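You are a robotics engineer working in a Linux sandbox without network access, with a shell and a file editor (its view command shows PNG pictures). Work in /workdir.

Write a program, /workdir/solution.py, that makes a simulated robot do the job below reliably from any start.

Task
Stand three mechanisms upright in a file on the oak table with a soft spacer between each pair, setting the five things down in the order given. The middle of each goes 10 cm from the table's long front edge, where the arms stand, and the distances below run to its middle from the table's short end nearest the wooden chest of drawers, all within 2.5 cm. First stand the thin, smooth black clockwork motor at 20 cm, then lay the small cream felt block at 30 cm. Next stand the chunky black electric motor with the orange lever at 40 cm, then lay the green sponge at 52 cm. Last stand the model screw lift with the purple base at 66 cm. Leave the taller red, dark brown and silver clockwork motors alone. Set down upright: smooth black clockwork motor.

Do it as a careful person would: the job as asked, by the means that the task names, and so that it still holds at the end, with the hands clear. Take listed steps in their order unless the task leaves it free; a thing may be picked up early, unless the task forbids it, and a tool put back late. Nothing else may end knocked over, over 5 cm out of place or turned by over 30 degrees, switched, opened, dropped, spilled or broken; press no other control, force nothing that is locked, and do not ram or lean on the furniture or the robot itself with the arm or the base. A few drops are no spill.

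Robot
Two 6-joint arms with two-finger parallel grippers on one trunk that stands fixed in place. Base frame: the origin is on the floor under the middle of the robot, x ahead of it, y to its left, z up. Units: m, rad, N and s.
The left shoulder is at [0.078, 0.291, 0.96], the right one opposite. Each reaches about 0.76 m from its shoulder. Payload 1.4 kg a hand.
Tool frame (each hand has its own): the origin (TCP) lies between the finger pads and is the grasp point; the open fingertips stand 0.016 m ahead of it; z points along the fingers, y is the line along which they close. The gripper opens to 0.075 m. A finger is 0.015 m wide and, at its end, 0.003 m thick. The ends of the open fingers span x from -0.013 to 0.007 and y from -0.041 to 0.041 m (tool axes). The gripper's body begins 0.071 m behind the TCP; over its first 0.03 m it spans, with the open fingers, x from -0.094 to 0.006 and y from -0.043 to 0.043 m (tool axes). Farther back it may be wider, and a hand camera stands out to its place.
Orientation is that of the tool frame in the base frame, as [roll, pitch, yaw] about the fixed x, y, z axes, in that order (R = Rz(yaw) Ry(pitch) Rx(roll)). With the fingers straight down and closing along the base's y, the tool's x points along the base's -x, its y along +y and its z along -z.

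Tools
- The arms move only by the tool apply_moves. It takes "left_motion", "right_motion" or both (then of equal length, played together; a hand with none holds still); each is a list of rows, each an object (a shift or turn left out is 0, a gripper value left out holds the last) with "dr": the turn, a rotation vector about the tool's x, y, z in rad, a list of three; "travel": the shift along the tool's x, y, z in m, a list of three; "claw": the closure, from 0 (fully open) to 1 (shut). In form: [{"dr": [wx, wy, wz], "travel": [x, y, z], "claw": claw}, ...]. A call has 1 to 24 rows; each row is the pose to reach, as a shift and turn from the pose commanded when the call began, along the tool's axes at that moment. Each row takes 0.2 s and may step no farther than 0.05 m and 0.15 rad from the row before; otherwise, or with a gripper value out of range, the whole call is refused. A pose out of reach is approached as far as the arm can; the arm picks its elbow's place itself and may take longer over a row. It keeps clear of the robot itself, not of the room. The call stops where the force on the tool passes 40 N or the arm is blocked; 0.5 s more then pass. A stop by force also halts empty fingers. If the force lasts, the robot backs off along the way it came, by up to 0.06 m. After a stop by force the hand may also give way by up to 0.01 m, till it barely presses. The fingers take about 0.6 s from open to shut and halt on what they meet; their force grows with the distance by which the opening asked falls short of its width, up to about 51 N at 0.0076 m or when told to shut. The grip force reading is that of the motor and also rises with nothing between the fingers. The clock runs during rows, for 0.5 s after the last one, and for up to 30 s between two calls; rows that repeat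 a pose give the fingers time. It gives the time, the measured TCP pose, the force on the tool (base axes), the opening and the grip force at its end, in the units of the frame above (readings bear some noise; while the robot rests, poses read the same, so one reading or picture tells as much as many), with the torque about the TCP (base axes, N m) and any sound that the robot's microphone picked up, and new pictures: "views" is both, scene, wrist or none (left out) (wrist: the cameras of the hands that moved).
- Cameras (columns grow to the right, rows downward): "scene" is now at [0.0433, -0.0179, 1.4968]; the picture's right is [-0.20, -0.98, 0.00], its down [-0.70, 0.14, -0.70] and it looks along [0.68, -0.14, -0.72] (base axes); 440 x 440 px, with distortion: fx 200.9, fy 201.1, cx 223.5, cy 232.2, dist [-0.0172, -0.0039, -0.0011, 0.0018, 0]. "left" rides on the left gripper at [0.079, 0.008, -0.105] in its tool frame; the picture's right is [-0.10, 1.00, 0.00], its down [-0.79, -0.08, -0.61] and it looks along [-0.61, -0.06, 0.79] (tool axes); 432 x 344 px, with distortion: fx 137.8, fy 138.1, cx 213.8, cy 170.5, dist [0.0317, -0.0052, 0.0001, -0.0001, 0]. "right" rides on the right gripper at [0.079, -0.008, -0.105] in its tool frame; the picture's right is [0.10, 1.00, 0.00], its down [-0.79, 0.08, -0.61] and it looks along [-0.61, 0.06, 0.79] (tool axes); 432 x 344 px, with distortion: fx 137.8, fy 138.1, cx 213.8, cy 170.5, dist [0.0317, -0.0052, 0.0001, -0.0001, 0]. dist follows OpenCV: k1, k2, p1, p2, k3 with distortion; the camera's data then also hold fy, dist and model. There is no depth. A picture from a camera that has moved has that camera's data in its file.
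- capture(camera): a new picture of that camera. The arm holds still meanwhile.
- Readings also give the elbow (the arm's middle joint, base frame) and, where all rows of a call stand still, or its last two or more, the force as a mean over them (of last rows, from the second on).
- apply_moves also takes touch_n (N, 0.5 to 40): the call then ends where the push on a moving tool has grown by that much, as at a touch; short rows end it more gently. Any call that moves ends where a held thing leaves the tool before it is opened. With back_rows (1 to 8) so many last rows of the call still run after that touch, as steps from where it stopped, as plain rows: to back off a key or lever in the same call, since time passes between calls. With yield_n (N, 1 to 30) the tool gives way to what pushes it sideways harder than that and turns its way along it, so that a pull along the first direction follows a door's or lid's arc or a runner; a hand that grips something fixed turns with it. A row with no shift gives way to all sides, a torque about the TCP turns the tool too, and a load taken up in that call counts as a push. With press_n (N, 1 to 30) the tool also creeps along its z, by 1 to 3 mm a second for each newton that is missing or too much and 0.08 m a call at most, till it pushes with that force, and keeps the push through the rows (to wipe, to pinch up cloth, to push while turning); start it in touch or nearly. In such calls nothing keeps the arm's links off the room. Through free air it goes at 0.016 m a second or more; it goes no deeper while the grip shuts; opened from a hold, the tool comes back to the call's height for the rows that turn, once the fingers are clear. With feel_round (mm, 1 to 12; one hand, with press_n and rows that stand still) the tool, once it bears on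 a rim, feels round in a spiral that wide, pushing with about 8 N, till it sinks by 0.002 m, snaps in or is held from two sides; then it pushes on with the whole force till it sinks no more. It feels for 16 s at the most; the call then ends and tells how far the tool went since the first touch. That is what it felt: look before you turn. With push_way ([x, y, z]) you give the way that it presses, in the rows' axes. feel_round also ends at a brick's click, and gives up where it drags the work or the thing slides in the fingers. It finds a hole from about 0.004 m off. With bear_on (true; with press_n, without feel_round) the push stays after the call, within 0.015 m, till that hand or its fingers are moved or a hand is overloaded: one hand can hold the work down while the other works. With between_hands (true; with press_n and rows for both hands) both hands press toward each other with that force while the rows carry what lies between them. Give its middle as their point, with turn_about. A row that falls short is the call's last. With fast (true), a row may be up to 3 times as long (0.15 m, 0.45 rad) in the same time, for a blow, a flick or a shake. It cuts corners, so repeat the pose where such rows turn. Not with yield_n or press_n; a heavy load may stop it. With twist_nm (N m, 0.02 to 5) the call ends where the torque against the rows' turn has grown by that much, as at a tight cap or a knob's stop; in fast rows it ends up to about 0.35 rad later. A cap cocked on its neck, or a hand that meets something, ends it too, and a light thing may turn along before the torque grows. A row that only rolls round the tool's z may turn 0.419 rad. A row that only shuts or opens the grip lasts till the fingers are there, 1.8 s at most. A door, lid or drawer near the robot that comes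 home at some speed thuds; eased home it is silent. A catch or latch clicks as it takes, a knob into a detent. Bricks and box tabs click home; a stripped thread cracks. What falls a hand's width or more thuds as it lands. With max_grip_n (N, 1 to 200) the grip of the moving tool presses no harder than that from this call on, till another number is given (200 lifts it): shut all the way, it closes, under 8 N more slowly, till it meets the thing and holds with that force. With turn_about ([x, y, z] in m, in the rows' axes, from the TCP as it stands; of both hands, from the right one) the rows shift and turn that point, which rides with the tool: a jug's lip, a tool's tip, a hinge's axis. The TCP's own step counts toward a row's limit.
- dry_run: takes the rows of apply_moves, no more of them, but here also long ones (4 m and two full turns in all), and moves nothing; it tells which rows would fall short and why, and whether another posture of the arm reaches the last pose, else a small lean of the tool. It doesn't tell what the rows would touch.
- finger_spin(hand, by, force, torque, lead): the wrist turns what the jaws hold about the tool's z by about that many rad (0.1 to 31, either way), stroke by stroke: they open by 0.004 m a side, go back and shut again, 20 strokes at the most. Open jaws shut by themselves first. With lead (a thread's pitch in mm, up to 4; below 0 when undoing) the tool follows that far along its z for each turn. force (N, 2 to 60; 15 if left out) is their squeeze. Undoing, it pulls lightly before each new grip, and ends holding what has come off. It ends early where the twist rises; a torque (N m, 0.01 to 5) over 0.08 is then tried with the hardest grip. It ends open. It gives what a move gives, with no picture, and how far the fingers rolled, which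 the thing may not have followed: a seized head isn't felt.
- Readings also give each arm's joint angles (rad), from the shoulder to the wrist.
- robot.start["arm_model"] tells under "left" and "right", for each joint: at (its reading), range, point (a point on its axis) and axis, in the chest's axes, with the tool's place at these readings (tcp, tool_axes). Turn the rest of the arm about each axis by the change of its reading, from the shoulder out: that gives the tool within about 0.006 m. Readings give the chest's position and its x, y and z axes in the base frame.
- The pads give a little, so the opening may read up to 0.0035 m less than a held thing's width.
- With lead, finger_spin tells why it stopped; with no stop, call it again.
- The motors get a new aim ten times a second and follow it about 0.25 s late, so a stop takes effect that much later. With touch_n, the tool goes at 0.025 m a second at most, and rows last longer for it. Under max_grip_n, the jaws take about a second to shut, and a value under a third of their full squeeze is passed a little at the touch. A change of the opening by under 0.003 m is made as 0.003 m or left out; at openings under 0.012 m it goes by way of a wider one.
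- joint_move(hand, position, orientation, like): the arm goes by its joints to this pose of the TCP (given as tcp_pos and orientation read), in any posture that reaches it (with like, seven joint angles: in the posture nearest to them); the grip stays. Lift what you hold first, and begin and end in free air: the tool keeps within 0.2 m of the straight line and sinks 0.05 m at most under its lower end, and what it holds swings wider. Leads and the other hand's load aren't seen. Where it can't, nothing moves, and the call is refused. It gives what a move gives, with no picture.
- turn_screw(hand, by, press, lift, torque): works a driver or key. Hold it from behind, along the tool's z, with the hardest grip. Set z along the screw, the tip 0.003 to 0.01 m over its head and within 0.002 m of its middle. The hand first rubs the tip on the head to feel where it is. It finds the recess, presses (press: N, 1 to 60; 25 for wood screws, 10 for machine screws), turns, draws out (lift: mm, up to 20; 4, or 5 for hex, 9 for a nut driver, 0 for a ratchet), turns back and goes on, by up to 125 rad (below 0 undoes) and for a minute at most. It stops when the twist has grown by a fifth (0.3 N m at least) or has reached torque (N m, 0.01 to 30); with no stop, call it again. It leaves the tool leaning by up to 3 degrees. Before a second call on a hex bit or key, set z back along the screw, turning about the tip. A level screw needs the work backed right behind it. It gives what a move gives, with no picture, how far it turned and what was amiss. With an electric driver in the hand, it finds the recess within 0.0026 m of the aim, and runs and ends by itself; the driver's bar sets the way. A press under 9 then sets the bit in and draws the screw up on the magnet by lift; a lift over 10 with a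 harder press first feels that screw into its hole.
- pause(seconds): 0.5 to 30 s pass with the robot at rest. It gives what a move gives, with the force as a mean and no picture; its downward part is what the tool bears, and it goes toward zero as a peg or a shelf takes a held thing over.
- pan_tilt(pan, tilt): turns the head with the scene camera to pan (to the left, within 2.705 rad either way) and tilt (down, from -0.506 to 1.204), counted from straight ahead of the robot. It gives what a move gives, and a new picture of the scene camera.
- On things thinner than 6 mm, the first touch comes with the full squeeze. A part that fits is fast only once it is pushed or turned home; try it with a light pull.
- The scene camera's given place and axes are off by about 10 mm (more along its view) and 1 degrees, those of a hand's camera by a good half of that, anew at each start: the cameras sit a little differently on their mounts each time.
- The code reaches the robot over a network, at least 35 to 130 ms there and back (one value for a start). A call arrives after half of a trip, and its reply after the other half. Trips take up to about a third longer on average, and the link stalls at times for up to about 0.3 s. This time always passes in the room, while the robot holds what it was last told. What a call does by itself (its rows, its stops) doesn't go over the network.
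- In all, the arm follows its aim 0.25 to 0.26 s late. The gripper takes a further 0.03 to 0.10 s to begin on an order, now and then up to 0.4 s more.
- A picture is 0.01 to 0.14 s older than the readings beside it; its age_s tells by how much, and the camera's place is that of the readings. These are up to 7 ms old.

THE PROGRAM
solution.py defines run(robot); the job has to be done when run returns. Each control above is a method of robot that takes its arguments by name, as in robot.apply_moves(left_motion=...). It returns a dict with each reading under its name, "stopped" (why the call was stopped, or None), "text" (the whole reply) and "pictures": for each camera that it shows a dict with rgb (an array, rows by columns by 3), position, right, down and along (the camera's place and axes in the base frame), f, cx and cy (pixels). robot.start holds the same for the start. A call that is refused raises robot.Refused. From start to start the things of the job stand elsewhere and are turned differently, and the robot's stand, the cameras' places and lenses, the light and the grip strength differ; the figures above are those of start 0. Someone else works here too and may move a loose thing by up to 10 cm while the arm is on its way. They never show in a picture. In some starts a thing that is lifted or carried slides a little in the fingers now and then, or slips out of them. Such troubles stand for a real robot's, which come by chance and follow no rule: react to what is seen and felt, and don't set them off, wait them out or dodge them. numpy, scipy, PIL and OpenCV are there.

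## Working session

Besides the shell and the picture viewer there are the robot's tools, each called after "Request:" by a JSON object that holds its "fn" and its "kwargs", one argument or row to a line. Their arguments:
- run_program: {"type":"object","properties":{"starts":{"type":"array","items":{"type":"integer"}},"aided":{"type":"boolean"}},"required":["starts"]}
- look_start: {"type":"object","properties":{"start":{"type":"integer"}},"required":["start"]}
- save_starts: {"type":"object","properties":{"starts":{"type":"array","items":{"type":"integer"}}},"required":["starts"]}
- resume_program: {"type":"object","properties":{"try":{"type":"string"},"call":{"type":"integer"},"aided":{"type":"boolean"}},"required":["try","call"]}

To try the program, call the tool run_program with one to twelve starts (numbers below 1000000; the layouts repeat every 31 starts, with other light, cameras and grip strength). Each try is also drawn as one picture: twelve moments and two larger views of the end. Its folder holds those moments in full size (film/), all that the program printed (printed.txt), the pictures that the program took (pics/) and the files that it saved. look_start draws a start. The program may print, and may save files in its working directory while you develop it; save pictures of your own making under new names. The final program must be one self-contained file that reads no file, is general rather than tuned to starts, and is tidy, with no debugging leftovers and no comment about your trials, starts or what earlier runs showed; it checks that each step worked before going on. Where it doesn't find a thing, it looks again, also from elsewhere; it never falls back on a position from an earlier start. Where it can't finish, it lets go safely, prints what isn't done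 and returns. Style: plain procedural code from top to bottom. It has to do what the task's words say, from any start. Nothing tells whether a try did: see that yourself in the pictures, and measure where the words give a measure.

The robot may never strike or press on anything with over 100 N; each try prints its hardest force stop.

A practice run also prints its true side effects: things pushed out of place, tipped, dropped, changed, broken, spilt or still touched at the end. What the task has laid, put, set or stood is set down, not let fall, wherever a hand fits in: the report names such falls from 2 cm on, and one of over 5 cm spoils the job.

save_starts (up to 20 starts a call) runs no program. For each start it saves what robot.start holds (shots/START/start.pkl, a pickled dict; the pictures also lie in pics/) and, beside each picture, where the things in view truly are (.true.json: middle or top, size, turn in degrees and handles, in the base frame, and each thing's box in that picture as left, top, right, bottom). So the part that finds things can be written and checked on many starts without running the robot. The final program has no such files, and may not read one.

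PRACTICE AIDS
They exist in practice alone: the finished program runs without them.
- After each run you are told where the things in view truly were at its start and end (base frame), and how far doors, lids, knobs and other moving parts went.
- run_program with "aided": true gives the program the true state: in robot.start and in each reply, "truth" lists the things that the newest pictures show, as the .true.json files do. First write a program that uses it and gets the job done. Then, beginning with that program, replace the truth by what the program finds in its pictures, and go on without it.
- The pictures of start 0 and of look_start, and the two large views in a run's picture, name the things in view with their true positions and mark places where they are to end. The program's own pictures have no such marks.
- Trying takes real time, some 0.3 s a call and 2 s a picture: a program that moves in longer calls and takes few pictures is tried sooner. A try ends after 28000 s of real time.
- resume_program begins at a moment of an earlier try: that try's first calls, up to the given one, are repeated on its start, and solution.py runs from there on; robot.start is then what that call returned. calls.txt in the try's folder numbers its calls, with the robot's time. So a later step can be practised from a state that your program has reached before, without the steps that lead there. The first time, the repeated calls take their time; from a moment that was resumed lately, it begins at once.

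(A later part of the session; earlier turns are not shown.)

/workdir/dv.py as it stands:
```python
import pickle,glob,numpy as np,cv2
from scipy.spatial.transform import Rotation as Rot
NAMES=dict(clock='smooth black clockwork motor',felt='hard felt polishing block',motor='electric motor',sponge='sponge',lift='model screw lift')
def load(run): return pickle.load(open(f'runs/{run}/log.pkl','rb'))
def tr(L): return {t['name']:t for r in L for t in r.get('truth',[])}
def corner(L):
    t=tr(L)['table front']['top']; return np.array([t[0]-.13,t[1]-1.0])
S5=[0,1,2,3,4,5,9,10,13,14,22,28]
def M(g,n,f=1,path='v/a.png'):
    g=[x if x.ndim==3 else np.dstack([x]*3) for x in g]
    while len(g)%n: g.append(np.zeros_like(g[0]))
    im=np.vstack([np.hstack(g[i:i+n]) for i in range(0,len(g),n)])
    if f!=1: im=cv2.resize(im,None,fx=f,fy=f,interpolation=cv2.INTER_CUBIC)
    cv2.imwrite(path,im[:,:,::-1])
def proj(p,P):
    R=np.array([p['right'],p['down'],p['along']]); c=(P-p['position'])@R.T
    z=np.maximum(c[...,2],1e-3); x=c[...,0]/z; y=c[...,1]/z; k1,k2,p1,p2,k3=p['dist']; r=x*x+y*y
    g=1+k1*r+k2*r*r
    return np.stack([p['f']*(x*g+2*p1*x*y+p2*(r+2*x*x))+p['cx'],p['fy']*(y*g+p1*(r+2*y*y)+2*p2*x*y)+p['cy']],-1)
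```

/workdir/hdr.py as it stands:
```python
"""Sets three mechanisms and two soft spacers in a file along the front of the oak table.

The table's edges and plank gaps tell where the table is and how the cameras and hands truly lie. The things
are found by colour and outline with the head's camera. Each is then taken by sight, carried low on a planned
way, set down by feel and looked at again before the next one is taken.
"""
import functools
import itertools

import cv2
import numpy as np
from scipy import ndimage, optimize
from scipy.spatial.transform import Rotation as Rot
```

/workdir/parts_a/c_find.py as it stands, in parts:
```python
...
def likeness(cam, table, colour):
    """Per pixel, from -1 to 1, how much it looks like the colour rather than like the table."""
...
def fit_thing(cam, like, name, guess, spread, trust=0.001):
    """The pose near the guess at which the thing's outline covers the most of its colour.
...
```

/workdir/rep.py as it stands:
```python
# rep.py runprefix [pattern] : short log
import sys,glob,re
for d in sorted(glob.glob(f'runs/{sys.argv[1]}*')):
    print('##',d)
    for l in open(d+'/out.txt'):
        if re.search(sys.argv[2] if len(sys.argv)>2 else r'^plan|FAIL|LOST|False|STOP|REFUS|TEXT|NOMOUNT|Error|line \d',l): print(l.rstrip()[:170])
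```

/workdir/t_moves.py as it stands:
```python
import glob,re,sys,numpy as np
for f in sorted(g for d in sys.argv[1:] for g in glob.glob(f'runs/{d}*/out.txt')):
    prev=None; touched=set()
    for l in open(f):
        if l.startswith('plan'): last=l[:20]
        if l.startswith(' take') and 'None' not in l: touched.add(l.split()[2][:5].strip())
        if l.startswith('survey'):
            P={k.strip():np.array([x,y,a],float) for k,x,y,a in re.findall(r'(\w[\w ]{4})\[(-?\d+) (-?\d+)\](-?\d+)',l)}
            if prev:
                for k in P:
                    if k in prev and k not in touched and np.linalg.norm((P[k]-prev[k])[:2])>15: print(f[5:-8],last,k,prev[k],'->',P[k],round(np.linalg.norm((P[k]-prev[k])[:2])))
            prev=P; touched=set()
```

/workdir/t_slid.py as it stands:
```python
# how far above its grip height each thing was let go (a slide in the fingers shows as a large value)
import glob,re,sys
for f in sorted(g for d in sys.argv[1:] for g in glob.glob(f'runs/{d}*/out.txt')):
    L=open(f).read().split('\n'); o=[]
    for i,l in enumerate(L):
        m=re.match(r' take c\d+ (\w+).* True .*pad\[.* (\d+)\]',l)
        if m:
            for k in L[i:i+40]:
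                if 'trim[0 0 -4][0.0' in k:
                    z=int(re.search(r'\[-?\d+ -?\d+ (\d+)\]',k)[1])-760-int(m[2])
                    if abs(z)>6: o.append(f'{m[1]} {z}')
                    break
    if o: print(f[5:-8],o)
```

```bash
cd /workdir && python rep.py 029 'FAIL|STOP|REFUS|TEXT|LOST|ROOM|False|line \d|^plan|refit screw' | cut -c1-95; python t_moves.py 029; python t_slid.py 029
```

```text
## runs/029_start1010
plan clockwork motor 0s cost 2 right pad[-27 0 42] turn/tilt[0.0 25.0] open51 h12 stops [('[100
plan felt block 0s cost 5 right pad[0 0 21] turn/tilt[90.0 25.0] open75 h12 stops [('[100 300]'
plan electric motor 0s cost 3 left pad[-19 0 58] turn/tilt[0.0 30.0] open65 h12 stops [('[99 40
plan sponge 1s cost 9 right pad[0 0 26] turn/tilt[0.0 35.0] open75 h28 stops [('[210 520]', 29)
plan sponge 0s cost 4 left pad[0 0 26] turn/tilt[0.0 25.0] open75 h12 stops [('[99 520]', 0)]
plan screw lift 0s cost 7 left pad[38 -30 70] turn/tilt[0.0 68.0] open33 h12 stops [('[99 660]'
  refit screw lift d[1 1][0.4] match 0.79 shown 1.00
  refit screw lift d[-2 2][-0.0] match 0.93 shown 1.00
  refit screw lift d[1 -1][0.8] match 0.86 shown 1.00
## runs/029_start16
plan clockwork motor 0s cost 2 right pad[-27 0 42] turn/tilt[0.0 25.0] open51 h12 stops [('[100
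plan felt block 0s cost 5 right pad[0 0 21] turn/tilt[-90.0 30.0] open75 h12 stops [('[100 300]
plan electric motor 0s cost 3 left pad[-19 0 58] turn/tilt[0.0 25.0] open65 h12 stops [('[99 40
  STOPPED 100 stopped in row 14 (left hand): the held thing left the tool; the commanded pose i
   s100 [411 -0 829] miss[60 46 28] trim[13 -5 30][-1.7 -4.5 -0.2] rot[-1.9 -4.0 0.2] F[0 1 0] 
 carry c100 False w 0.0
plan electric motor 0s cost 3 left pad[-19 0 58] turn/tilt[0.0 25.0] open65 h12 stops [('[99 40
plan sponge 2s cost 11 right pad[0 0 26] turn/tilt[0.0 40.0] open75 h42 stops [('[210 520]', 29
plan screw lift 0s cost 7 left pad[38 -30 70] turn/tilt[0.0 68.0] open33 h12 stops [('[99 660]'
  refit screw lift d[2 6][1.1] match 0.84 shown 1.00
  refit screw lift d[-3 5][1.3] match 0.91 shown 1.00
  refit screw lift d[0 1][0.3] match 0.89 shown 1.00
## runs/029_start3134
plan clockwork motor 0s cost 2 right pad[-27 0 42] turn/tilt[0.0 25.0] open51 h12 stops [('[100
plan felt block 1s cost 5 right pad[0 0 21] turn/tilt[90.0 35.0] open75 h12 stops [('[100 300]'
plan electric motor 0s cost 3 left pad[-19 0 58] turn/tilt[0.0 30.0] open65 h12 stops [('[100 4
plan sponge 3s cost 12 right pad[0 0 26] turn/tilt[0.0 40.0] open75 h42 stops [('[210 520]', 29
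plan screw lift 0s cost 6 left pad[38 -30 70] turn/tilt[0.0 68.0] open33 h12 stops [('[100 660]
  refit screw lift d[1 -1][0.6] match 0.76 shown 1.00
  refit screw lift d[1 -3][0.7] match 0.80 shown 1.00
  refit screw lift d[1 -1][0.3] match 0.78 shown 1.00
## runs/029_start4001
plan clockwork motor 0s cost 2 right pad[-27 0 42] turn/tilt[0.0 25.0] open51 h12 stops [('[100
plan felt block 0s cost 3 right pad[0 0 21] turn/tilt[0.0 30.0] open68 h12 stops [('[100 300]',
plan electric motor 0s cost 3 left pad[-19 0 58] turn/tilt[0.0 25.0] open65 h12 stops [('[100 4
plan sponge 1s cost 9 right pad[0 0 26] turn/tilt[0.0 45.0] open75 h12 stops [('[310 520]', 29)
plan screw lift 0s cost 6 left pad[38 -30 70] turn/tilt[0.0 68.0] open33 h12 stops [('[100 660]
  refit screw lift d[4 -1][-2.2] match 0.81 shown 1.00
  refit screw lift d[2 2][-0.2] match 0.88 shown 1.00
  refit screw lift d[2 -0][-0.6] match 0.84 shown 1.00
## runs/029_start4002
plan clockwork motor 0s cost 2 right pad[-27 0 42] turn/tilt[0.0 25.0] open51 h12 stops [('[100
plan felt block 1s cost 5 right pad[0 0 21] turn/tilt[-90.0 35.0] open75 h12 stops [('[100 300]
plan electric motor 0s cost 3 left pad[-19 0 58] turn/tilt[0.0 30.0] open65 h12 stops [('[100 4
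plan sponge 3s cost 10 right pad[0 0 26] turn/tilt[0.0 40.0] open75 h42 stops [('[210 520]', 29
  TEXT 145 heard: thud
plan sponge 4s cost 19 right pad[-12 0 26] turn/tilt[0.0 40.0] open75 h42 stops [('[235 520]', 
plan screw lift 0s cost 6 left pad[38 -30 70] turn/tilt[0.0 68.0] open33 h12 stops [('[99 660]'
  refit screw lift d[2 -2][0.4] match 0.85 shown 1.00
  refit screw lift d[-1 -3][0.4] match 0.87 shown 1.00
  refit screw lift d[2 -1][0.2] match 0.83 shown 1.00
## runs/029_start4003
plan clockwork motor 0s cost 2 right pad[-27 0 42] turn/tilt[0.0 25.0] open51 h12 stops [('[100
plan felt block 2s cost 5 right pad[0 0 21] turn/tilt[90.0 30.0] open75 h12 stops [('[100 300]'
  refit felt block d[20 12][0.0] match -0.00 shown 1.00 LOST
 take c52 felt block False held None pad[0 0 21]
plan felt block 2s cost 6 right pad[0 0 21] turn/tilt[90.0 30.0] open75 h12 stops [('[100 300]'
plan electric motor 0s cost 3 left pad[-19 0 58] turn/tilt[0.0 25.0] open65 h12 stops [('[100 4
plan sponge 1s cost 11 left pad[0 0 26] turn/tilt[-12.0 35.0] open75 h12 stops [('[210 520]', 0
plan screw lift 0s cost 6 left pad[38 30 70] turn/tilt[0.0 68.0] open33 h12 stops [('[100 660]'
  refit screw lift d[2 5][-0.3] match 0.80 shown 1.00
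  refit screw lift d[-0 3][0.2] match 0.87 shown 1.00
  refit screw lift d[1 1][-0.1] match 0.82 shown 1.00
029_start4003 plan felt block 2s c felt [130. 440. -62.] -> [ 88. 525. -63.] 95
029_start16 ['clockwork 30']
029_start3134 ['clockwork 17', 'electric 8']
029_start4001 ['clockwork 7']
```

```bash
cd /workdir && awk '/^survey/{n++} n>=4 && n<=6' runs/029_start4002/out.txt | cut -c1-170 | grep -v "^  view" | head -64; ls runs/029_start4002/film runs/029_start4002/pics | grep png | tr '\n' ' '; sed -n '138,152p' runs/029_start4002/calls.txt | tr '\n' ';'
```

```text
survey c111 t169 screw[230 759]-0/0.79 scale[389 115]0/0.89 spong[236 308]-0/0.93 clock[98 198]-0/0.64 elect[102 406]1/0.63 felt [101 301]89/0.81 
plan sponge 3s cost 10 right pad[0 0 26] turn/tilt[0.0 40.0] open75 h42 stops [('[210 520]', 29), ('[99 520]', 0)]
   s114 [567 -92 890] miss[0 2 8] trim[0 0 0][0.0 0.0 0.0] rot[0.1 -0.6 -0.0] F[-3 -2  1] w74.8 
   s116 [567 -92 850] miss[-0 1 0] trim[-1 -2 -7][-0.2 0.6 0.1] rot[0.0 -0.3 -0.1] F[0 0 2] w74.8 
  refit sponge d[-7 -2][0.8] match 0.95 shown 1.00 
   s118 [563 -92 821] miss[1 1 1] trim[-1 -2 -7][-0.2 0.6 0.1] rot[0.1 -0.1 -0.1] F[1 1 1] w74.8 
  refit sponge d[-4 0][-0.3] match 0.83 shown 1.00 
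   s120 [563 -92 821] miss[1 -0 1] trim[-1 -2 -7][-0.2 0.6 0.1] rot[0.0 -0.2 0.1] F[1 0 2] w74.8 
   s121 [563 -92 786] miss[1 1 2] trim[-1 -2 -7][-0.2 0.6 0.1] rot[0.1 -0.4 0.2] F[-1  0  1] w74.8 
 take c122 sponge True held 0.0568 pad[1 0 28]
   s125 [565 -92 830] miss[-1 1 -1] trim[4 0 10][0.6 -1.2 -0.0] rot[0.0 0.3 0.2] F[ 5  1 -2] w56.8 
   s126 [542 120 830] miss[6 -1 16] trim[4 0 10][0.6 -1.2 -0.0] rot[0.8 -1.7 -0.6] F[-2 -2  0] w56.8 
   s127 [431 119 830] miss[5 0 2] trim[4 0 10][0.6 -1.2 -0.0] rot[0.4 -0.7 0.4] F[ 4  5 -2] w56.8 
   s130 [431 119 796] miss[0 -0 0] trim[-1 1 -4][-0.3 0.0 -0.3] rot[-0.1 -0.2 -0.0] F[-1 -3  1] w56.8 
 carry c130 True w 0.0568
   s131 [431 119 796] miss[2 0 -3] trim[0 0 -9][0.0 0.0 0.0] rot[0.3 -0.2 -0.1] F[-4 -4  1] w56.8 
   s132 [431 119 793] miss[2 0 -1] trim[0 0 -9][0.0 0.0 0.0] rot[0.3 -0.4 -0.1] F[-4 -5  1] w56.8 
   s133 [431 119 792] miss[2 1 -3] trim[0 0 -13][0.0 0.0 0.0] rot[0.5 -0.5 -0.0] F[ 0 -1  2] w56.8 
   s134 [431 119 789] miss[2 1 -1] trim[0 0 -13][0.0 0.0 0.0] rot[0.6 -0.5 -0.0] F[-2 -2  3] w56.8 
   s135 [434 121 788] miss[0 -0 2] trim[0 0 -4][0.0 0.0 0.0] rot[0.4 -0.4 -0.1] F[-5 -7  0] w56.8 
   s138 [434 120 825] miss[-1 -1 -2] trim[2 3 10][1.0 -0.6 0.0] rot[-0.4 0.2 -0.1] F[ 0  0 -2] w74.8 
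  refit sponge d[17 4][-2.9] match 0.58 shown 1.00 
   s141 [434 120 854] miss[-1 -2 -3] trim[0 1 8][0.6 -0.3 0.3] rot[-0.3 0.3 -0.1] F[ 4  6 -1] w74.8 
   s142 [434 120 894] miss[-1 -3 -4] trim[0 1 8][0.6 -0.3 0.3] rot[-0.5 0.5 -0.0] F[ 0  0 -2] w74.8 
   s143 [392 72 1010] miss[1 -1 -3] trim[0 1 8][0.6 -0.3 0.3] rot[-0.7 0.8 0.4] F[ 1  1 -2] w74.8 
  TEXT 145 heard: thud
survey c146 t231 screw[230 759]-0/0.79 scale[389 115]0/0.89 spong[205 274]63/0.90 clock[99 198]-0/0.65 elect[102 406]1/0.63 felt [101 301]91/0.83 
plan sponge 4s cost 19 right pad[-12 0 26] turn/tilt[0.0 40.0] open75 h42 stops [('[235 520]', 63), ('[99 520]', 0)]
   s149 [531 -138 890] miss[2 2 7] trim[0 0 0][0.0 0.0 0.0] rot[0.0 -0.9 0.2] F[0 1 2] w74.8 
   s151 [531 -138 850] miss[-1 0 -1] trim[-1 -1 -7][-0.0 0.8 -0.1] rot[-0.2 0.0 0.1] F[-5 -1  1] w74.8 
  refit sponge d[-1 -1][0.3] match 0.94 shown 1.00 
   s153 [530 -138 821] miss[1 -0 1] trim[-1 -1 -7][-0.0 0.8 -0.1] rot[0.4 0.2 0.4] F[-1  0  2] w74.8 
  refit sponge d[-1 -1][0.2] match 0.73 shown 0.94 
   s158 [529 -137 821] miss[-2 -1 -5] trim[-0 1 4][-0.1 -0.3 0.0] rot[-0.2 0.5 -0.0] F[ 2 -1 -2] w74.8 
   s160 [529 -137 786] miss[0 -0 -1] trim[-3 1 -6][-0.2 0.6 0.1] rot[-0.1 -0.1 -0.1] F[ 0 -1  1] w74.8 
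 take c161 sponge True held 0.058 pad[-12 0 26]
   s163 [529 -137 828] miss[-1 -0 -2] trim[3 2 8][0.2 -0.9 0.2] rot[-0.2 0.5 -0.0] F[ 2 -1 -2] w58.0 
   s164 [561 109 828] miss[3 -1 13] trim[3 2 8][0.2 -0.9 0.2] rot[0.6 -1.3 0.3] F[-4 -3  1] w58.0 
   s165 [418 119 828] miss[3 -0 6] trim[3 2 8][0.2 -0.9 0.2] rot[0.2 -0.4 0.3] F[-1 -3 -1] w58.0 
   s167 [418 119 794] miss[-0 -1 -2] trim[-1 -0 -6][-0.6 -0.2 -0.1] rot[-0.4 -0.2 -0.1] F[-2 -4  1] w58.0 
 carry c167 True w 0.058
   s168 [418 119 792] miss[1 1 -1] trim[0 0 -9][0.0 0.0 0.0] rot[0.1 -0.2 -0.1] F[-1 -1  1] w58.0 
   s169 [418 119 791] miss[2 1 -6] trim[0 0 -13][0.0 0.0 0.0] rot[0.2 -0.2 -0.1] F[-1 -1  1] w58.0 
   s170 [418 119 785] miss[2 2 -1] trim[0 0 -13][0.0 0.0 0.0] rot[0.4 -0.5 -0.2] F[0 0 3] w58.0 
   s171 [420 121 784] miss[0 -0 2] trim[0 0 -4][0.0 0.0 0.0] rot[0.2 -0.3 -0.2] F[-3 -6  2] w58.0 
   s174 [420 121 822] miss[-1 -1 -2] trim[1 3 9][0.9 -0.5 0.1] rot[-0.3 0.2 0.1] F[ 1  2 -1] w75.0 
  refit sponge d[3 2][0.9] match 0.65 shown 1.00 
   s177 [420 121 850] miss[-1 -0 -2] trim[-0 3 9][0.7 -1.0 0.1] rot[-0.4 0.3 0.0] F[ 2  1 -3] w75.0 
   s178 [420 121 890] miss[-1 0 -3] trim[-0 3 9][0.7 -1.0 0.1] rot[-0.3 0.1 0.1] F[ 1  0 -1] w75.0 
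   s179 [385 78 1010] miss[2 3 -1] trim[-0 3 9][0.7 -1.0 0.1] rot[-0.1 0.1 0.2] F[2 4 1] w75.0 
survey c182 t295 screw[230 759]-0/0.79 scale[389 114]0/0.89 spong[103 522]1/0.93 clock[99 198]-0/0.64 elect[102 406]2/0.63 felt [101 301]91/0.78 
plan screw lift 0s cost 6 left pad[38 -30 70] turn/tilt[0.0 68.0] open33 h12 stops [('[99 660]', 0)]
   s185 [454 330 882] miss[1 0 5] trim[0 0 0][0.0 0.0 0.0] rot[0.1 -0.6 -0.2] F[0 0 2] w32.8 
  refit screw lift d[2 -2][0.4] match 0.85 shown 1.00 
   s187 [539 329 882] miss[-4 2 1] trim[0 0 0][0.0 0.0 0.0] rot[0.2 0.6 0.0] F[-5  0  2] w32.8 
  refit screw lift d[-1 -3][0.4] match 0.87 shown 1.00 
   s190 [539 329 842] miss[0 0 -0] trim[-1 -1 -5][-0.1 0.3 0.2] rot[0.1 -0.1 -0.1] F[0 0 1] w32.8 
  refit screw lift d[2 -1][0.2] match 0.83 shown 1.00 
   s192 [539 328 842] miss[0 0 -0] trim[-1 -1 -5][-0.1 0.3 0.2] rot[0.1 0.0 -0.0] F[0 1 2] w32.8 
   s194 [566 328 836] miss[-1 1 -1] trim[1 -2 -3][-0.2 -0.2 0.0] rot[0.0 0.1 0.3] F[-4  1  1] w32.8 
   s195 [599 329 830] miss[-1 0 -1] trim[1 -2 -3][-0.2 -0.2 0.0] rot[0.0 -0.1 0.1] F[-3  0  2] w32.8 
 take c196 screw lift True held 0.0176 pad[37 -30 69]
   s201 [598 329 841] miss[-5 -1 -9] trim[14 0 31][0.3 -5.2 -0.1] rot[-0.1 1.9 0.1] F[ 1  0 -5] w17.6 
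   s202 [467 230 841] miss[-1 3 -0] trim[14 0 31][0.3 -5.2 -0.1] rot[1.4 1.5 -0.6] F[ 4  1 -6] w17.6 
00_0s.png 01_9s.png 02_33s.png 03_60s.png 04_83s.png 05_108s.png 06_134s.png 07_169s.png 08_201s.png 09_258s.png 10_313s.png 11_350s.png 000_left.png 000_right.png 000_scene.png 006_scene.png 007_scene.png 008_scene.png 010_left.png 014_right.png 016_scene.png 023_right.png 027_right.png 057_scene.png 066_right.png 068_right.png 097_scene.png 104_left.png 106_left.png 134_scene.png 141_right.png 143_right.png 166_right.png 174_scene.png 181_right.png 183_right.png 206_right.png 214_scene.png 218_left.png 220_left.png 223_left.png 251_scene.png 138 220.9 s apply_moves;139 221.7 s apply_moves;140 223.2 s apply_moves;141 224.2 s apply_moves;142 225.6 s apply_moves;143 227.3 s apply_moves;144 228.5 s apply_moves;145 230.7 s joint_move;146 231.8 s pan_tilt;147 239.5 s joint_move;148 240.7 s apply_moves;149 242.3 s apply_moves;150 244.2 s apply_moves;151 245.2 s apply_moves;152 246.0 s apply_moves;
```

```bash
cd /workdir && python - <<'E'
from PIL import Image
import numpy as np
d='runs/029_start4002/pics/'
M=Image.new('RGB',(1296,344*2))
for i,f in enumerate(('143','166','206')):
    im=Image.open(d+f+'_right.png').convert('RGB').rotate(180)
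    M.paste(Image.fromarray((255*(np.asarray(im)/255)**0.7).astype('uint8')),(i*432,0))
for i,f in enumerate(('134','174','214')):
    M.paste(Image.open(d+f+'_scene.png').convert('RGB').crop((130,150,346,322)).resize((432,344),Image.LANCZOS),(i*432,344))
M.save('v/a.png')
E
grep -h -B1 -A3 "refit sponge" /dev/null; for f in runs/02[3469]_*/out.txt; do awk -v f=$f '/^plan sponge/{k=0} /carry .* True w 0.05/{k=1} k&&/refit sponge/{print substr(f,6,14), $0; }' $f; done | cut -c1-90; grep -l thud runs/*/out.txt
```

```text
023_start10/ou   refit sponge d[-1 1][0.5] match 0.90 shown 1.00 
023_start100/o   refit sponge d[-0 -1][-0.5] match 0.77 shown 1.00 
023_start16/ou   refit sponge d[4 2][0.5] match 0.88 shown 1.00 
023_start35/ou   refit sponge d[2 2][-2.8] match 0.94 shown 1.00 
023_start38/ou   refit sponge d[-3 2][0.5] match 0.78 shown 1.00 
023_start7/out   refit sponge d[-2 1][-0.2] match 0.92 shown 1.00 
024_start1000/   refit sponge d[-2 1][-0.4] match 0.75 shown 1.00 
024_start1001/   refit sponge d[-3 0][-0.3] match 0.88 shown 1.00 
024_start1002/   refit sponge d[-1 -0][-0.4] match 0.89 shown 1.00 
024_start1003/   refit sponge d[1 -1][0.1] match 0.87 shown 1.00 
024_start1004/   refit sponge d[-3 1][0.7] match 0.93 shown 1.00 
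024_start1005/   refit sponge d[2 0][0.2] match 0.89 shown 1.00 
024_start1006/   refit sponge d[4 -0][-1.6] match 0.56 shown 1.00 
024_start1007/   refit sponge d[7 -1][0.7] match 0.81 shown 1.00 
024_start1007/   refit sponge d[-2 -1][0.1] match 0.98 shown 1.00 
024_start1008/   refit sponge d[4 1][0.9] match 0.79 shown 1.00 
024_start1009/   refit sponge d[-3 1][-0.1] match 0.82 shown 1.00 
024_start1010/   refit sponge d[8 -0][0.6] match 0.92 shown 1.00 
024_start1010/   refit sponge d[-1 -1][0.1] match 0.92 shown 1.00 
024_start1011/   refit sponge d[2 -1][0.6] match 0.69 shown 1.00 
026_start1013/   refit sponge d[5 1][0.1] match 0.81 shown 1.00 
026_start1014/   refit sponge d[3 -2][-0.2] match 0.83 shown 1.00 
026_start1015/   refit sponge d[-2 -1][0.5] match 0.87 shown 1.00 
026_start1016/   refit sponge d[4 1][0.4] match 0.97 shown 1.00 
026_start1017/   refit sponge d[4 2][0.4] match 0.95 shown 1.00 
026_start1018/   refit sponge d[-2 -3][-0.1] match 0.83 shown 1.00 
026_start1019/   refit sponge d[-5 2][0.5] match 0.89 shown 1.00 
026_start1020/   refit sponge d[-2 -1][0.5] match 0.46 shown 1.00 
026_start1021/   refit sponge d[6 -0][1.0] match 0.94 shown 1.00 
026_start1022/   refit sponge d[-3 -3][0.9] match 0.87 shown 1.00 
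026_start1023/   refit sponge d[3 -1][0.1] match 0.68 shown 1.00 
026_start1024/   refit sponge d[-5 0][0.7] match 0.79 shown 1.00 
029_start1010/   refit sponge d[9 -1][0.8] match 0.92 shown 1.00 
029_start1010/   refit sponge d[-0 -1][0.1] match 0.92 shown 1.00 
029_start16/ou   refit sponge d[3 -0][0.4] match 0.88 shown 1.00 
029_start3134/   refit sponge d[1 -0][-0.0] match 0.83 shown 1.00 
029_start4001/   refit sponge d[6 -0][0.4] match 0.68 shown 1.00 
029_start4002/   refit sponge d[17 4][-2.9] match 0.58 shown 1.00 
029_start4002/   refit sponge d[3 2][0.9] match 0.65 shown 1.00 
029_start4003/   refit sponge d[2 1][-2.2] match 0.91 shown 1.00 
runs/016_start16/out.txt
runs/029_start4002/out.txt
```

View /workdir/v/a.png

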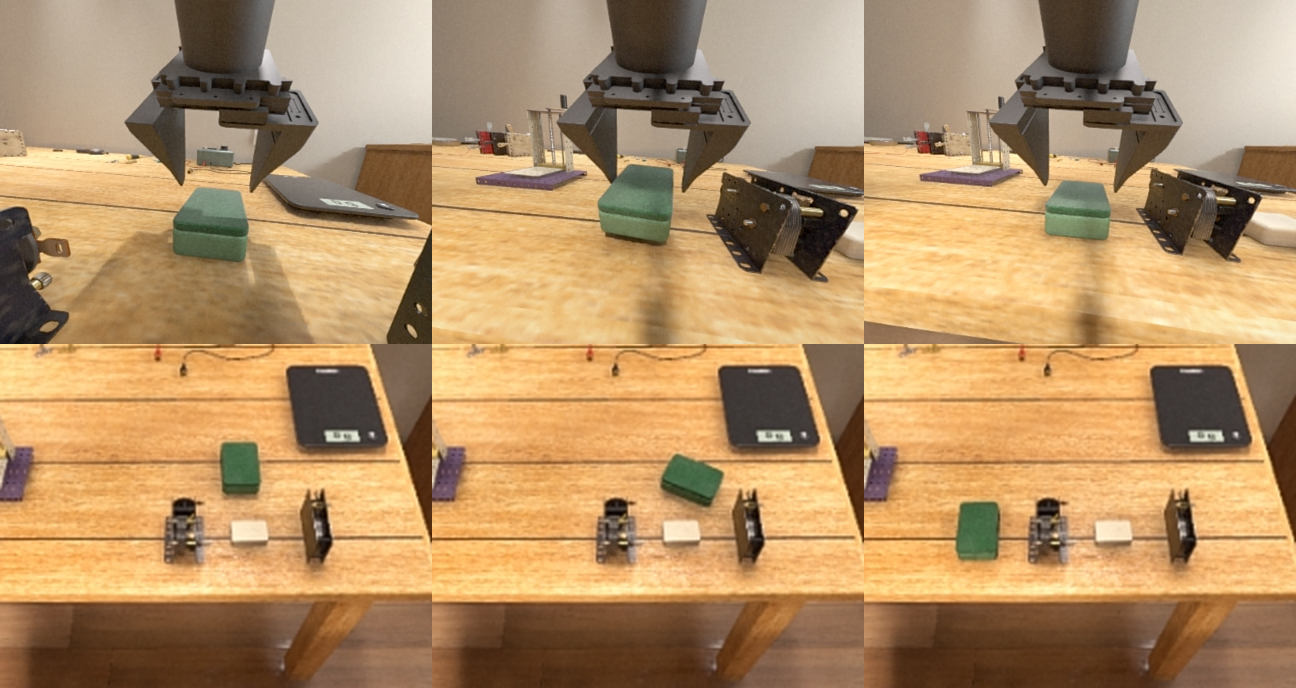

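```bash
cd /workdir
cat > x_cling.py <<'E'
import numpy as np
from scipy.spatial.transform import Rotation as Rot
STEPS = __STEPS__
def run(robot):
    r = robot.start; out = open('out.txt', 'w')
    def show(tag, r):
        t = [t for t in r.get('truth', []) if t['name'] == 'sponge']
        t = t[0] if t else {}
        c = np.array(t.get('corners', [[0, 0, 0]]))
        print(tag, np.round(1000 * np.array(r['right_tcp_pos'])), round(1000 * r['right_grip_width'], 1), np.round(1000 * np.array(t.get('centre', [0])), 1), r['stopped'] or '', file=out, flush=True)
    R = Rot.from_euler('xyz', r['right_orientation']).as_matrix()
    show('start', robot.apply_moves(right_motion=[{}], views='wrist'))
    for s in STEPS:
        if isinstance(s, float):
            r = robot.apply_moves(right_motion=[dict(claw=1 - s / 0.075)] * 3, max_grip_n=200, views='wrist')
        else:
            d = np.array(s) / 1000 @ R; n = int(np.ceil(np.linalg.norm(d) / 0.007))
            r = robot.apply_moves(right_motion=[dict(travel=(d * min(1, (i + 1) / n)).tolist()) for i in range(n + 1)], views='wrist')
        show(s, r)
E
sed 's/__STEPS__/[0.075,(0,0,48),(0,0,-48),(0,12,0),(0,-24,0),(0,12,0),(0,0,48),(0,0,20)]/' x_cling.py > solution.py; sed -n '134,139p' runs/029_start4002/calls.txt
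```

```text
134 214.6 s apply_moves
135 215.6 s apply_moves
136 217.8 s apply_moves
137 219.8 s apply_moves
138 220.9 s apply_moves
139 221.7 s apply_moves
```

Request:
{"fn": "resume_program", "kwargs": {
  "try": "029_start4002",
  "call": 135,
  "aided": true
}}

```text
start 4002: the program ran to its end; ended at 230 s after 9 calls; force stops 0; side effects: none; picture: runs/030_start4002/film.png
truly, at the start (base frame, m): smooth black clockwork motor middle [0.518, -0.184, 0.798], turned 0.0 degrees; table front top [0.46, 0.6, 0.76], turned -90.0 degrees; hard felt polishing block middle [0.452, 0.009, 0.771], turned -89.0 degrees; electric motor middle [0.516, 0.184, 0.792], turned 0.0 degrees; sponge middle [0.563, -0.092, 0.776]; model screw lift middle [0.56, 0.357, 0.831], turned -90.0 degrees; electric motor shaft middle [0.488, 0.171, 0.792], turned to 0.0 degrees (shut 0.0, open 360.0); lift screw crank middle [0.597, 0.343, 0.878], turned to -0.0 degrees (shut 0.0, open 2160.0); lift platform middle [0.573, 0.357, 0.781], slid to -0.0 (shut 0.0, open 0.049); smooth black clockwork motor drive shaft middle [0.537, -0.185, 0.83], turned to 0.0 degrees (shut 0.0, open 360.0)
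truly, at the end (base frame, m): smooth black clockwork motor middle [0.429, -0.202, 0.798], turned 0.0 degrees; table front top [0.46, 0.6, 0.76], turned -90.0 degrees; hard felt polishing block middle [0.431, -0.099, 0.771], turned -88.0 degrees; electric motor middle [0.429, 0.006, 0.792], turned 0.0 degrees; sponge middle [0.432, 0.119, 0.776]; model screw lift middle [0.56, 0.357, 0.831], turned -90.0 degrees; knurled brush cap middle [0.401, -0.005, 0.814], turned 0.0 degrees; electric motor shaft middle [0.401, -0.007, 0.792], turned to 0.0 degrees (shut 0.0, open 360.0); lift platform middle [0.573, 0.357, 0.781], slid to -0.0 (shut 0.0, open 0.049); lift screw crank middle [0.597, 0.343, 0.878], turned to -0.0 degrees (shut 0.0, open 2160.0); smooth black clockwork motor drive shaft middle [0.448, -0.203, 0.83], turned to 0.0 degrees (shut 0.0, open 360.0); black lead plug middle [0.825, 0.01, 0.767], turned -90.0 degrees
truly, parts that move: electric motor shaft turns from 0 (shut) to 360 (open) degrees: 0 at the start, 0 to 0 on the way, 0 at the end; lift screw crank turns from 0 (shut) to 2160 (open) degrees: -0 at the start, -0 to -0 on the way, -0 at the end; lift platform slides from 0 (shut) to 49 (open) mm: -0 at the start, -0 to -0 on the way, -0 at the end; smooth black clockwork motor drive shaft turns from 0 (shut) to 360 (open) degrees: 0 at the start, 0 to 0 on the way, 0 at the end; speed knob turns from 0 (shut) to 270 (open) degrees: 0 at the start, 0 to 0 on the way, 0 at the end
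```

```bash
cd /workdir && cat runs/030_start4002/out.txt; cat > cl_view.py <<'E'
import sys,glob,numpy as np
from PIL import Image
fs=sorted(glob.glob(f'runs/{sys.argv[1]}_*/pics/*_right.png'))[-int(sys.argv[2]):]
M=Image.new('RGB',(1200,260*((len(fs)+2)//3)))
for i,f in enumerate(fs):
    im=Image.open(f).convert('RGB').rotate(180).crop((116,140,316,270)).resize((400,260),Image.LANCZOS)
    M.paste(Image.fromarray((255*(np.asarray(im)/255)**0.7).astype('uint8')),(i%3*400,i//3*260))
M.save('v/a.png')
E
python cl_view.py 030 9
```

```text
start [430. 117. 786.] 56.8 [432. 121. 776.] 
0.075 [430. 117. 786.] 74.8 [432. 121. 776.] 
(0, 0, 48) [427. 114. 816.] 74.8 [432. 121. 776.] 
(0, 0, -48) [430. 120. 789.] 74.8 [432. 121. 776.] 
(0, 12, 0) [431. 129. 785.] 74.8 [432. 126. 777.] 
(0, -24, 0) [428. 111. 778.] 74.8 [432. 120. 776.] 
(0, 12, 0) [431. 119. 788.] 74.8 [432. 119. 776.] 
(0, 0, 48) [428. 114. 816.] 74.8 [432. 119. 776.] 
(0, 0, 20) [428. 115. 836.] 74.8 [432. 119. 776.] 
```

View /workdir/v/a.png

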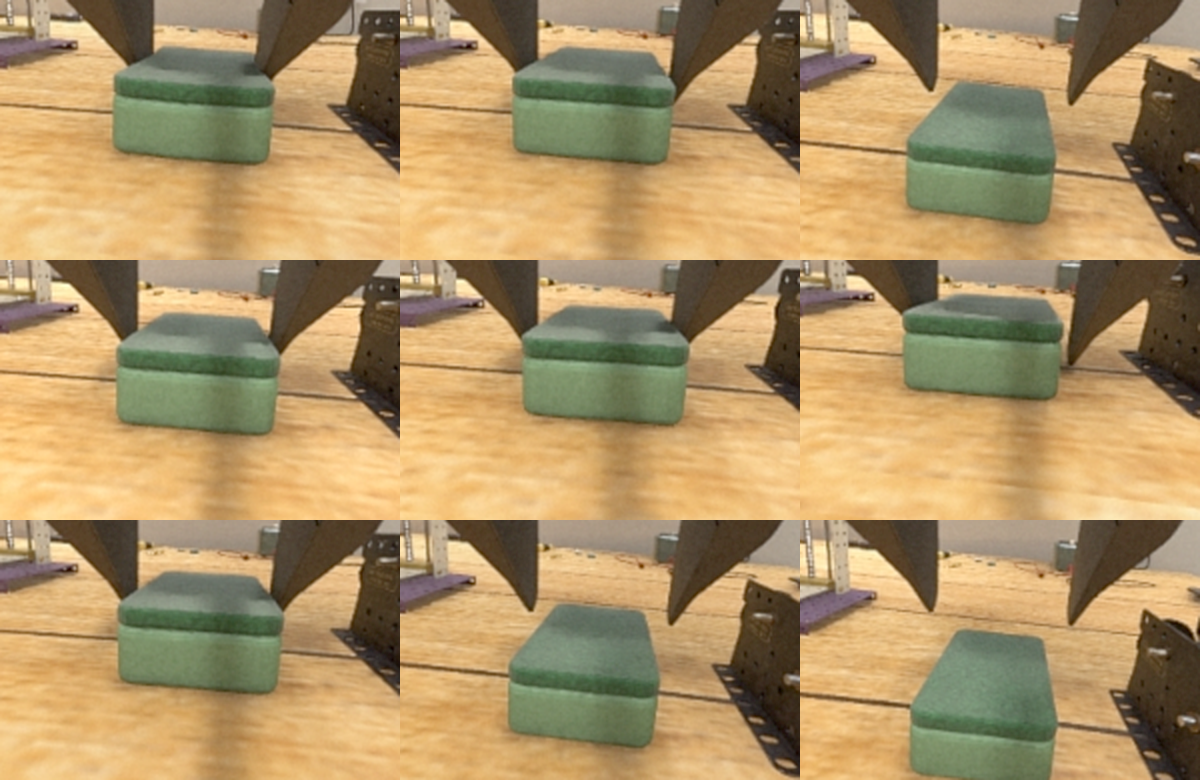

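```bash
cd /workdir && sed 's/__STEPS__/[(0,0,10),(0,0,-58),(0,12,0),(0,-24,0),(0,12,0),(0,0,48),(0,0,20)]/' x_cling.py > solution.py
```

```text
(no output)
```

Request:
{"fn": "resume_program", "kwargs": {
  "try": "029_start4002",
  "call": 138,
  "aided": true
}}

```text
start 4002: the program ran to its end; ended at 233 s after 8 calls; force stops 0; side effects: none; picture: runs/031_start4002/film.png
truly, at the start (base frame, m): smooth black clockwork motor middle [0.518, -0.184, 0.798], turned 0.0 degrees; table front top [0.46, 0.6, 0.76], turned -90.0 degrees; hard felt polishing block middle [0.452, 0.009, 0.771], turned -89.0 degrees; electric motor middle [0.516, 0.184, 0.792], turned 0.0 degrees; sponge middle [0.563, -0.092, 0.776]; model screw lift middle [0.56, 0.357, 0.831], turned -90.0 degrees; electric motor shaft middle [0.488, 0.171, 0.792], turned to 0.0 degrees (shut 0.0, open 360.0); lift screw crank middle [0.597, 0.343, 0.878], turned to -0.0 degrees (shut 0.0, open 2160.0); lift platform middle [0.573, 0.357, 0.781], slid to -0.0 (shut 0.0, open 0.049); smooth black clockwork motor drive shaft middle [0.537, -0.185, 0.83], turned to 0.0 degrees (shut 0.0, open 360.0)
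truly, at the end (base frame, m): table front top [0.46, 0.6, 0.76], turned -90.0 degrees; hard felt polishing block middle [0.431, -0.099, 0.771], turned -88.0 degrees; electric motor middle [0.429, 0.006, 0.792], turned 0.0 degrees; sponge middle [0.438, 0.121, 0.776]; model screw lift middle [0.56, 0.357, 0.831], turned -90.0 degrees; knurled brush cap middle [0.401, -0.005, 0.814], turned 0.0 degrees; electric motor shaft middle [0.401, -0.007, 0.792], turned to 0.0 degrees (shut 0.0, open 360.0); lift screw crank middle [0.597, 0.343, 0.878], turned to -0.0 degrees (shut 0.0, open 2160.0); lift platform middle [0.573, 0.357, 0.781], slid to -0.0 (shut 0.0, open 0.049)
truly, parts that move: electric motor shaft turns from 0 (shut) to 360 (open) degrees: 0 at the start, 0 to 0 on the way, 0 at the end; lift screw crank turns from 0 (shut) to 2160 (open) degrees: -0 at the start, -0 to -0 on the way, -0 at the end; lift platform slides from 0 (shut) to 49 (open) mm: -0 at the start, -0 to -0 on the way, -0 at the end; smooth black clockwork motor drive shaft turns from 0 (shut) to 360 (open) degrees: 0 at the start, 0 to 0 on the way, 0 at the end
```

```bash
cd /workdir && cat runs/031_start4002/out.txt; python cl_view.py 031 8
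```

```text
start [428. 116. 819.] 74.8 [436. 124. 796.] 
(0, 0, 10) [428. 116. 828.] 74.8 [435. 124. 805.] 
(0, 0, -58) [434. 124. 792.] 74.8 [440. 132. 777.] 
(0, 12, 0) [434. 132. 788.] 74.8 [440. 132. 776.] 
(0, -24, 0) [429. 112. 778.] 74.8 [438. 121. 776.] 
(0, 12, 0) [433. 122. 790.] 74.8 [438. 121. 776.] 
(0, 0, 48) [430. 116. 818.] 74.8 [438. 121. 776.] 
(0, 0, 20) [430. 117. 839.] 74.8 [438. 121. 776.] 
```

View /workdir/v/a.png

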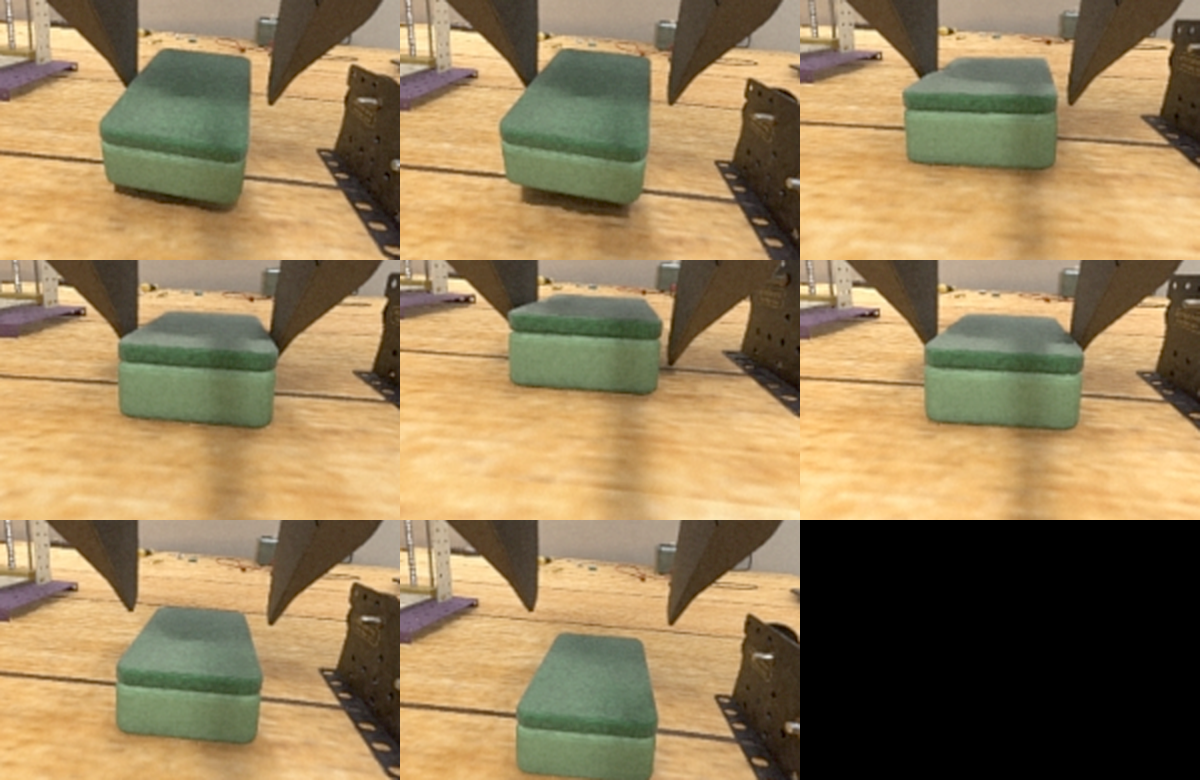

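```bash
cd /workdir && cat > t_cling.py <<'E'
from ld import *
import re
rows=[]
for d in sorted(glob.glob('runs/02[0-9]_*')):
    try: txt=open(d+'/out.txt').read(); L=pickle.load(open(d+'/log.pkl','rb'))
    except Exception: continue
    k=0
    for l in txt.split('\n'):
        if l.startswith('plan'): k=1 if l.startswith('plan sponge') else 0
        if k==1 and l.startswith(' carry'): k=2
        m=re.match(r'  view(\d+)',l)
        if k==2 and m:
            e=L[int(m[1])]; cam=dict(e['cam']); cam['rgb']=cam['rgb'].astype('f4'); cam['grey']=cam['rgb'].mean(2); cam['free']=cam['free'].astype('f4')
            like=(likeness(cam,e['table'],'green')*cam['free']).astype('f4')
            r=[fit_thing(dict(cam,p=cam['p']-[0,0,h]),like,'sponge',e['poses']['sponge'],np.array([.006,.006,.06]),.008)[1] for h in (0,.01,.02)]
            rows.append((r[0]-r[2],r[0]-r[1],d[5:],r))
for a,b,d,r in sorted(rows)[:8]: print(d,np.round(r,2),round(a,2),round(b,2))
print(len(rows),np.round(np.percentile([r[0] for r in rows],[10,50,90]),2))
E
python t_cling.py
```

```text
029_start4002 [0.58 0.8  0.79] -0.21 -0.22
029_start4002 [0.65 0.49 0.25] 0.4 0.16
029_start1010 [0.92 0.77 0.51] 0.41 0.15
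024_start1007 [0.98 0.79 0.56] 0.42 0.19
026_start1016 [0.97 0.78 0.53] 0.44 0.19
026_start1017 [0.95 0.73 0.49] 0.46 0.22
024_start1010 [0.92 0.68 0.45] 0.47 0.25
024_start1007 [0.81 0.62 0.33] 0.48 0.19
52 [0.46 0.63 0.8 ]
```

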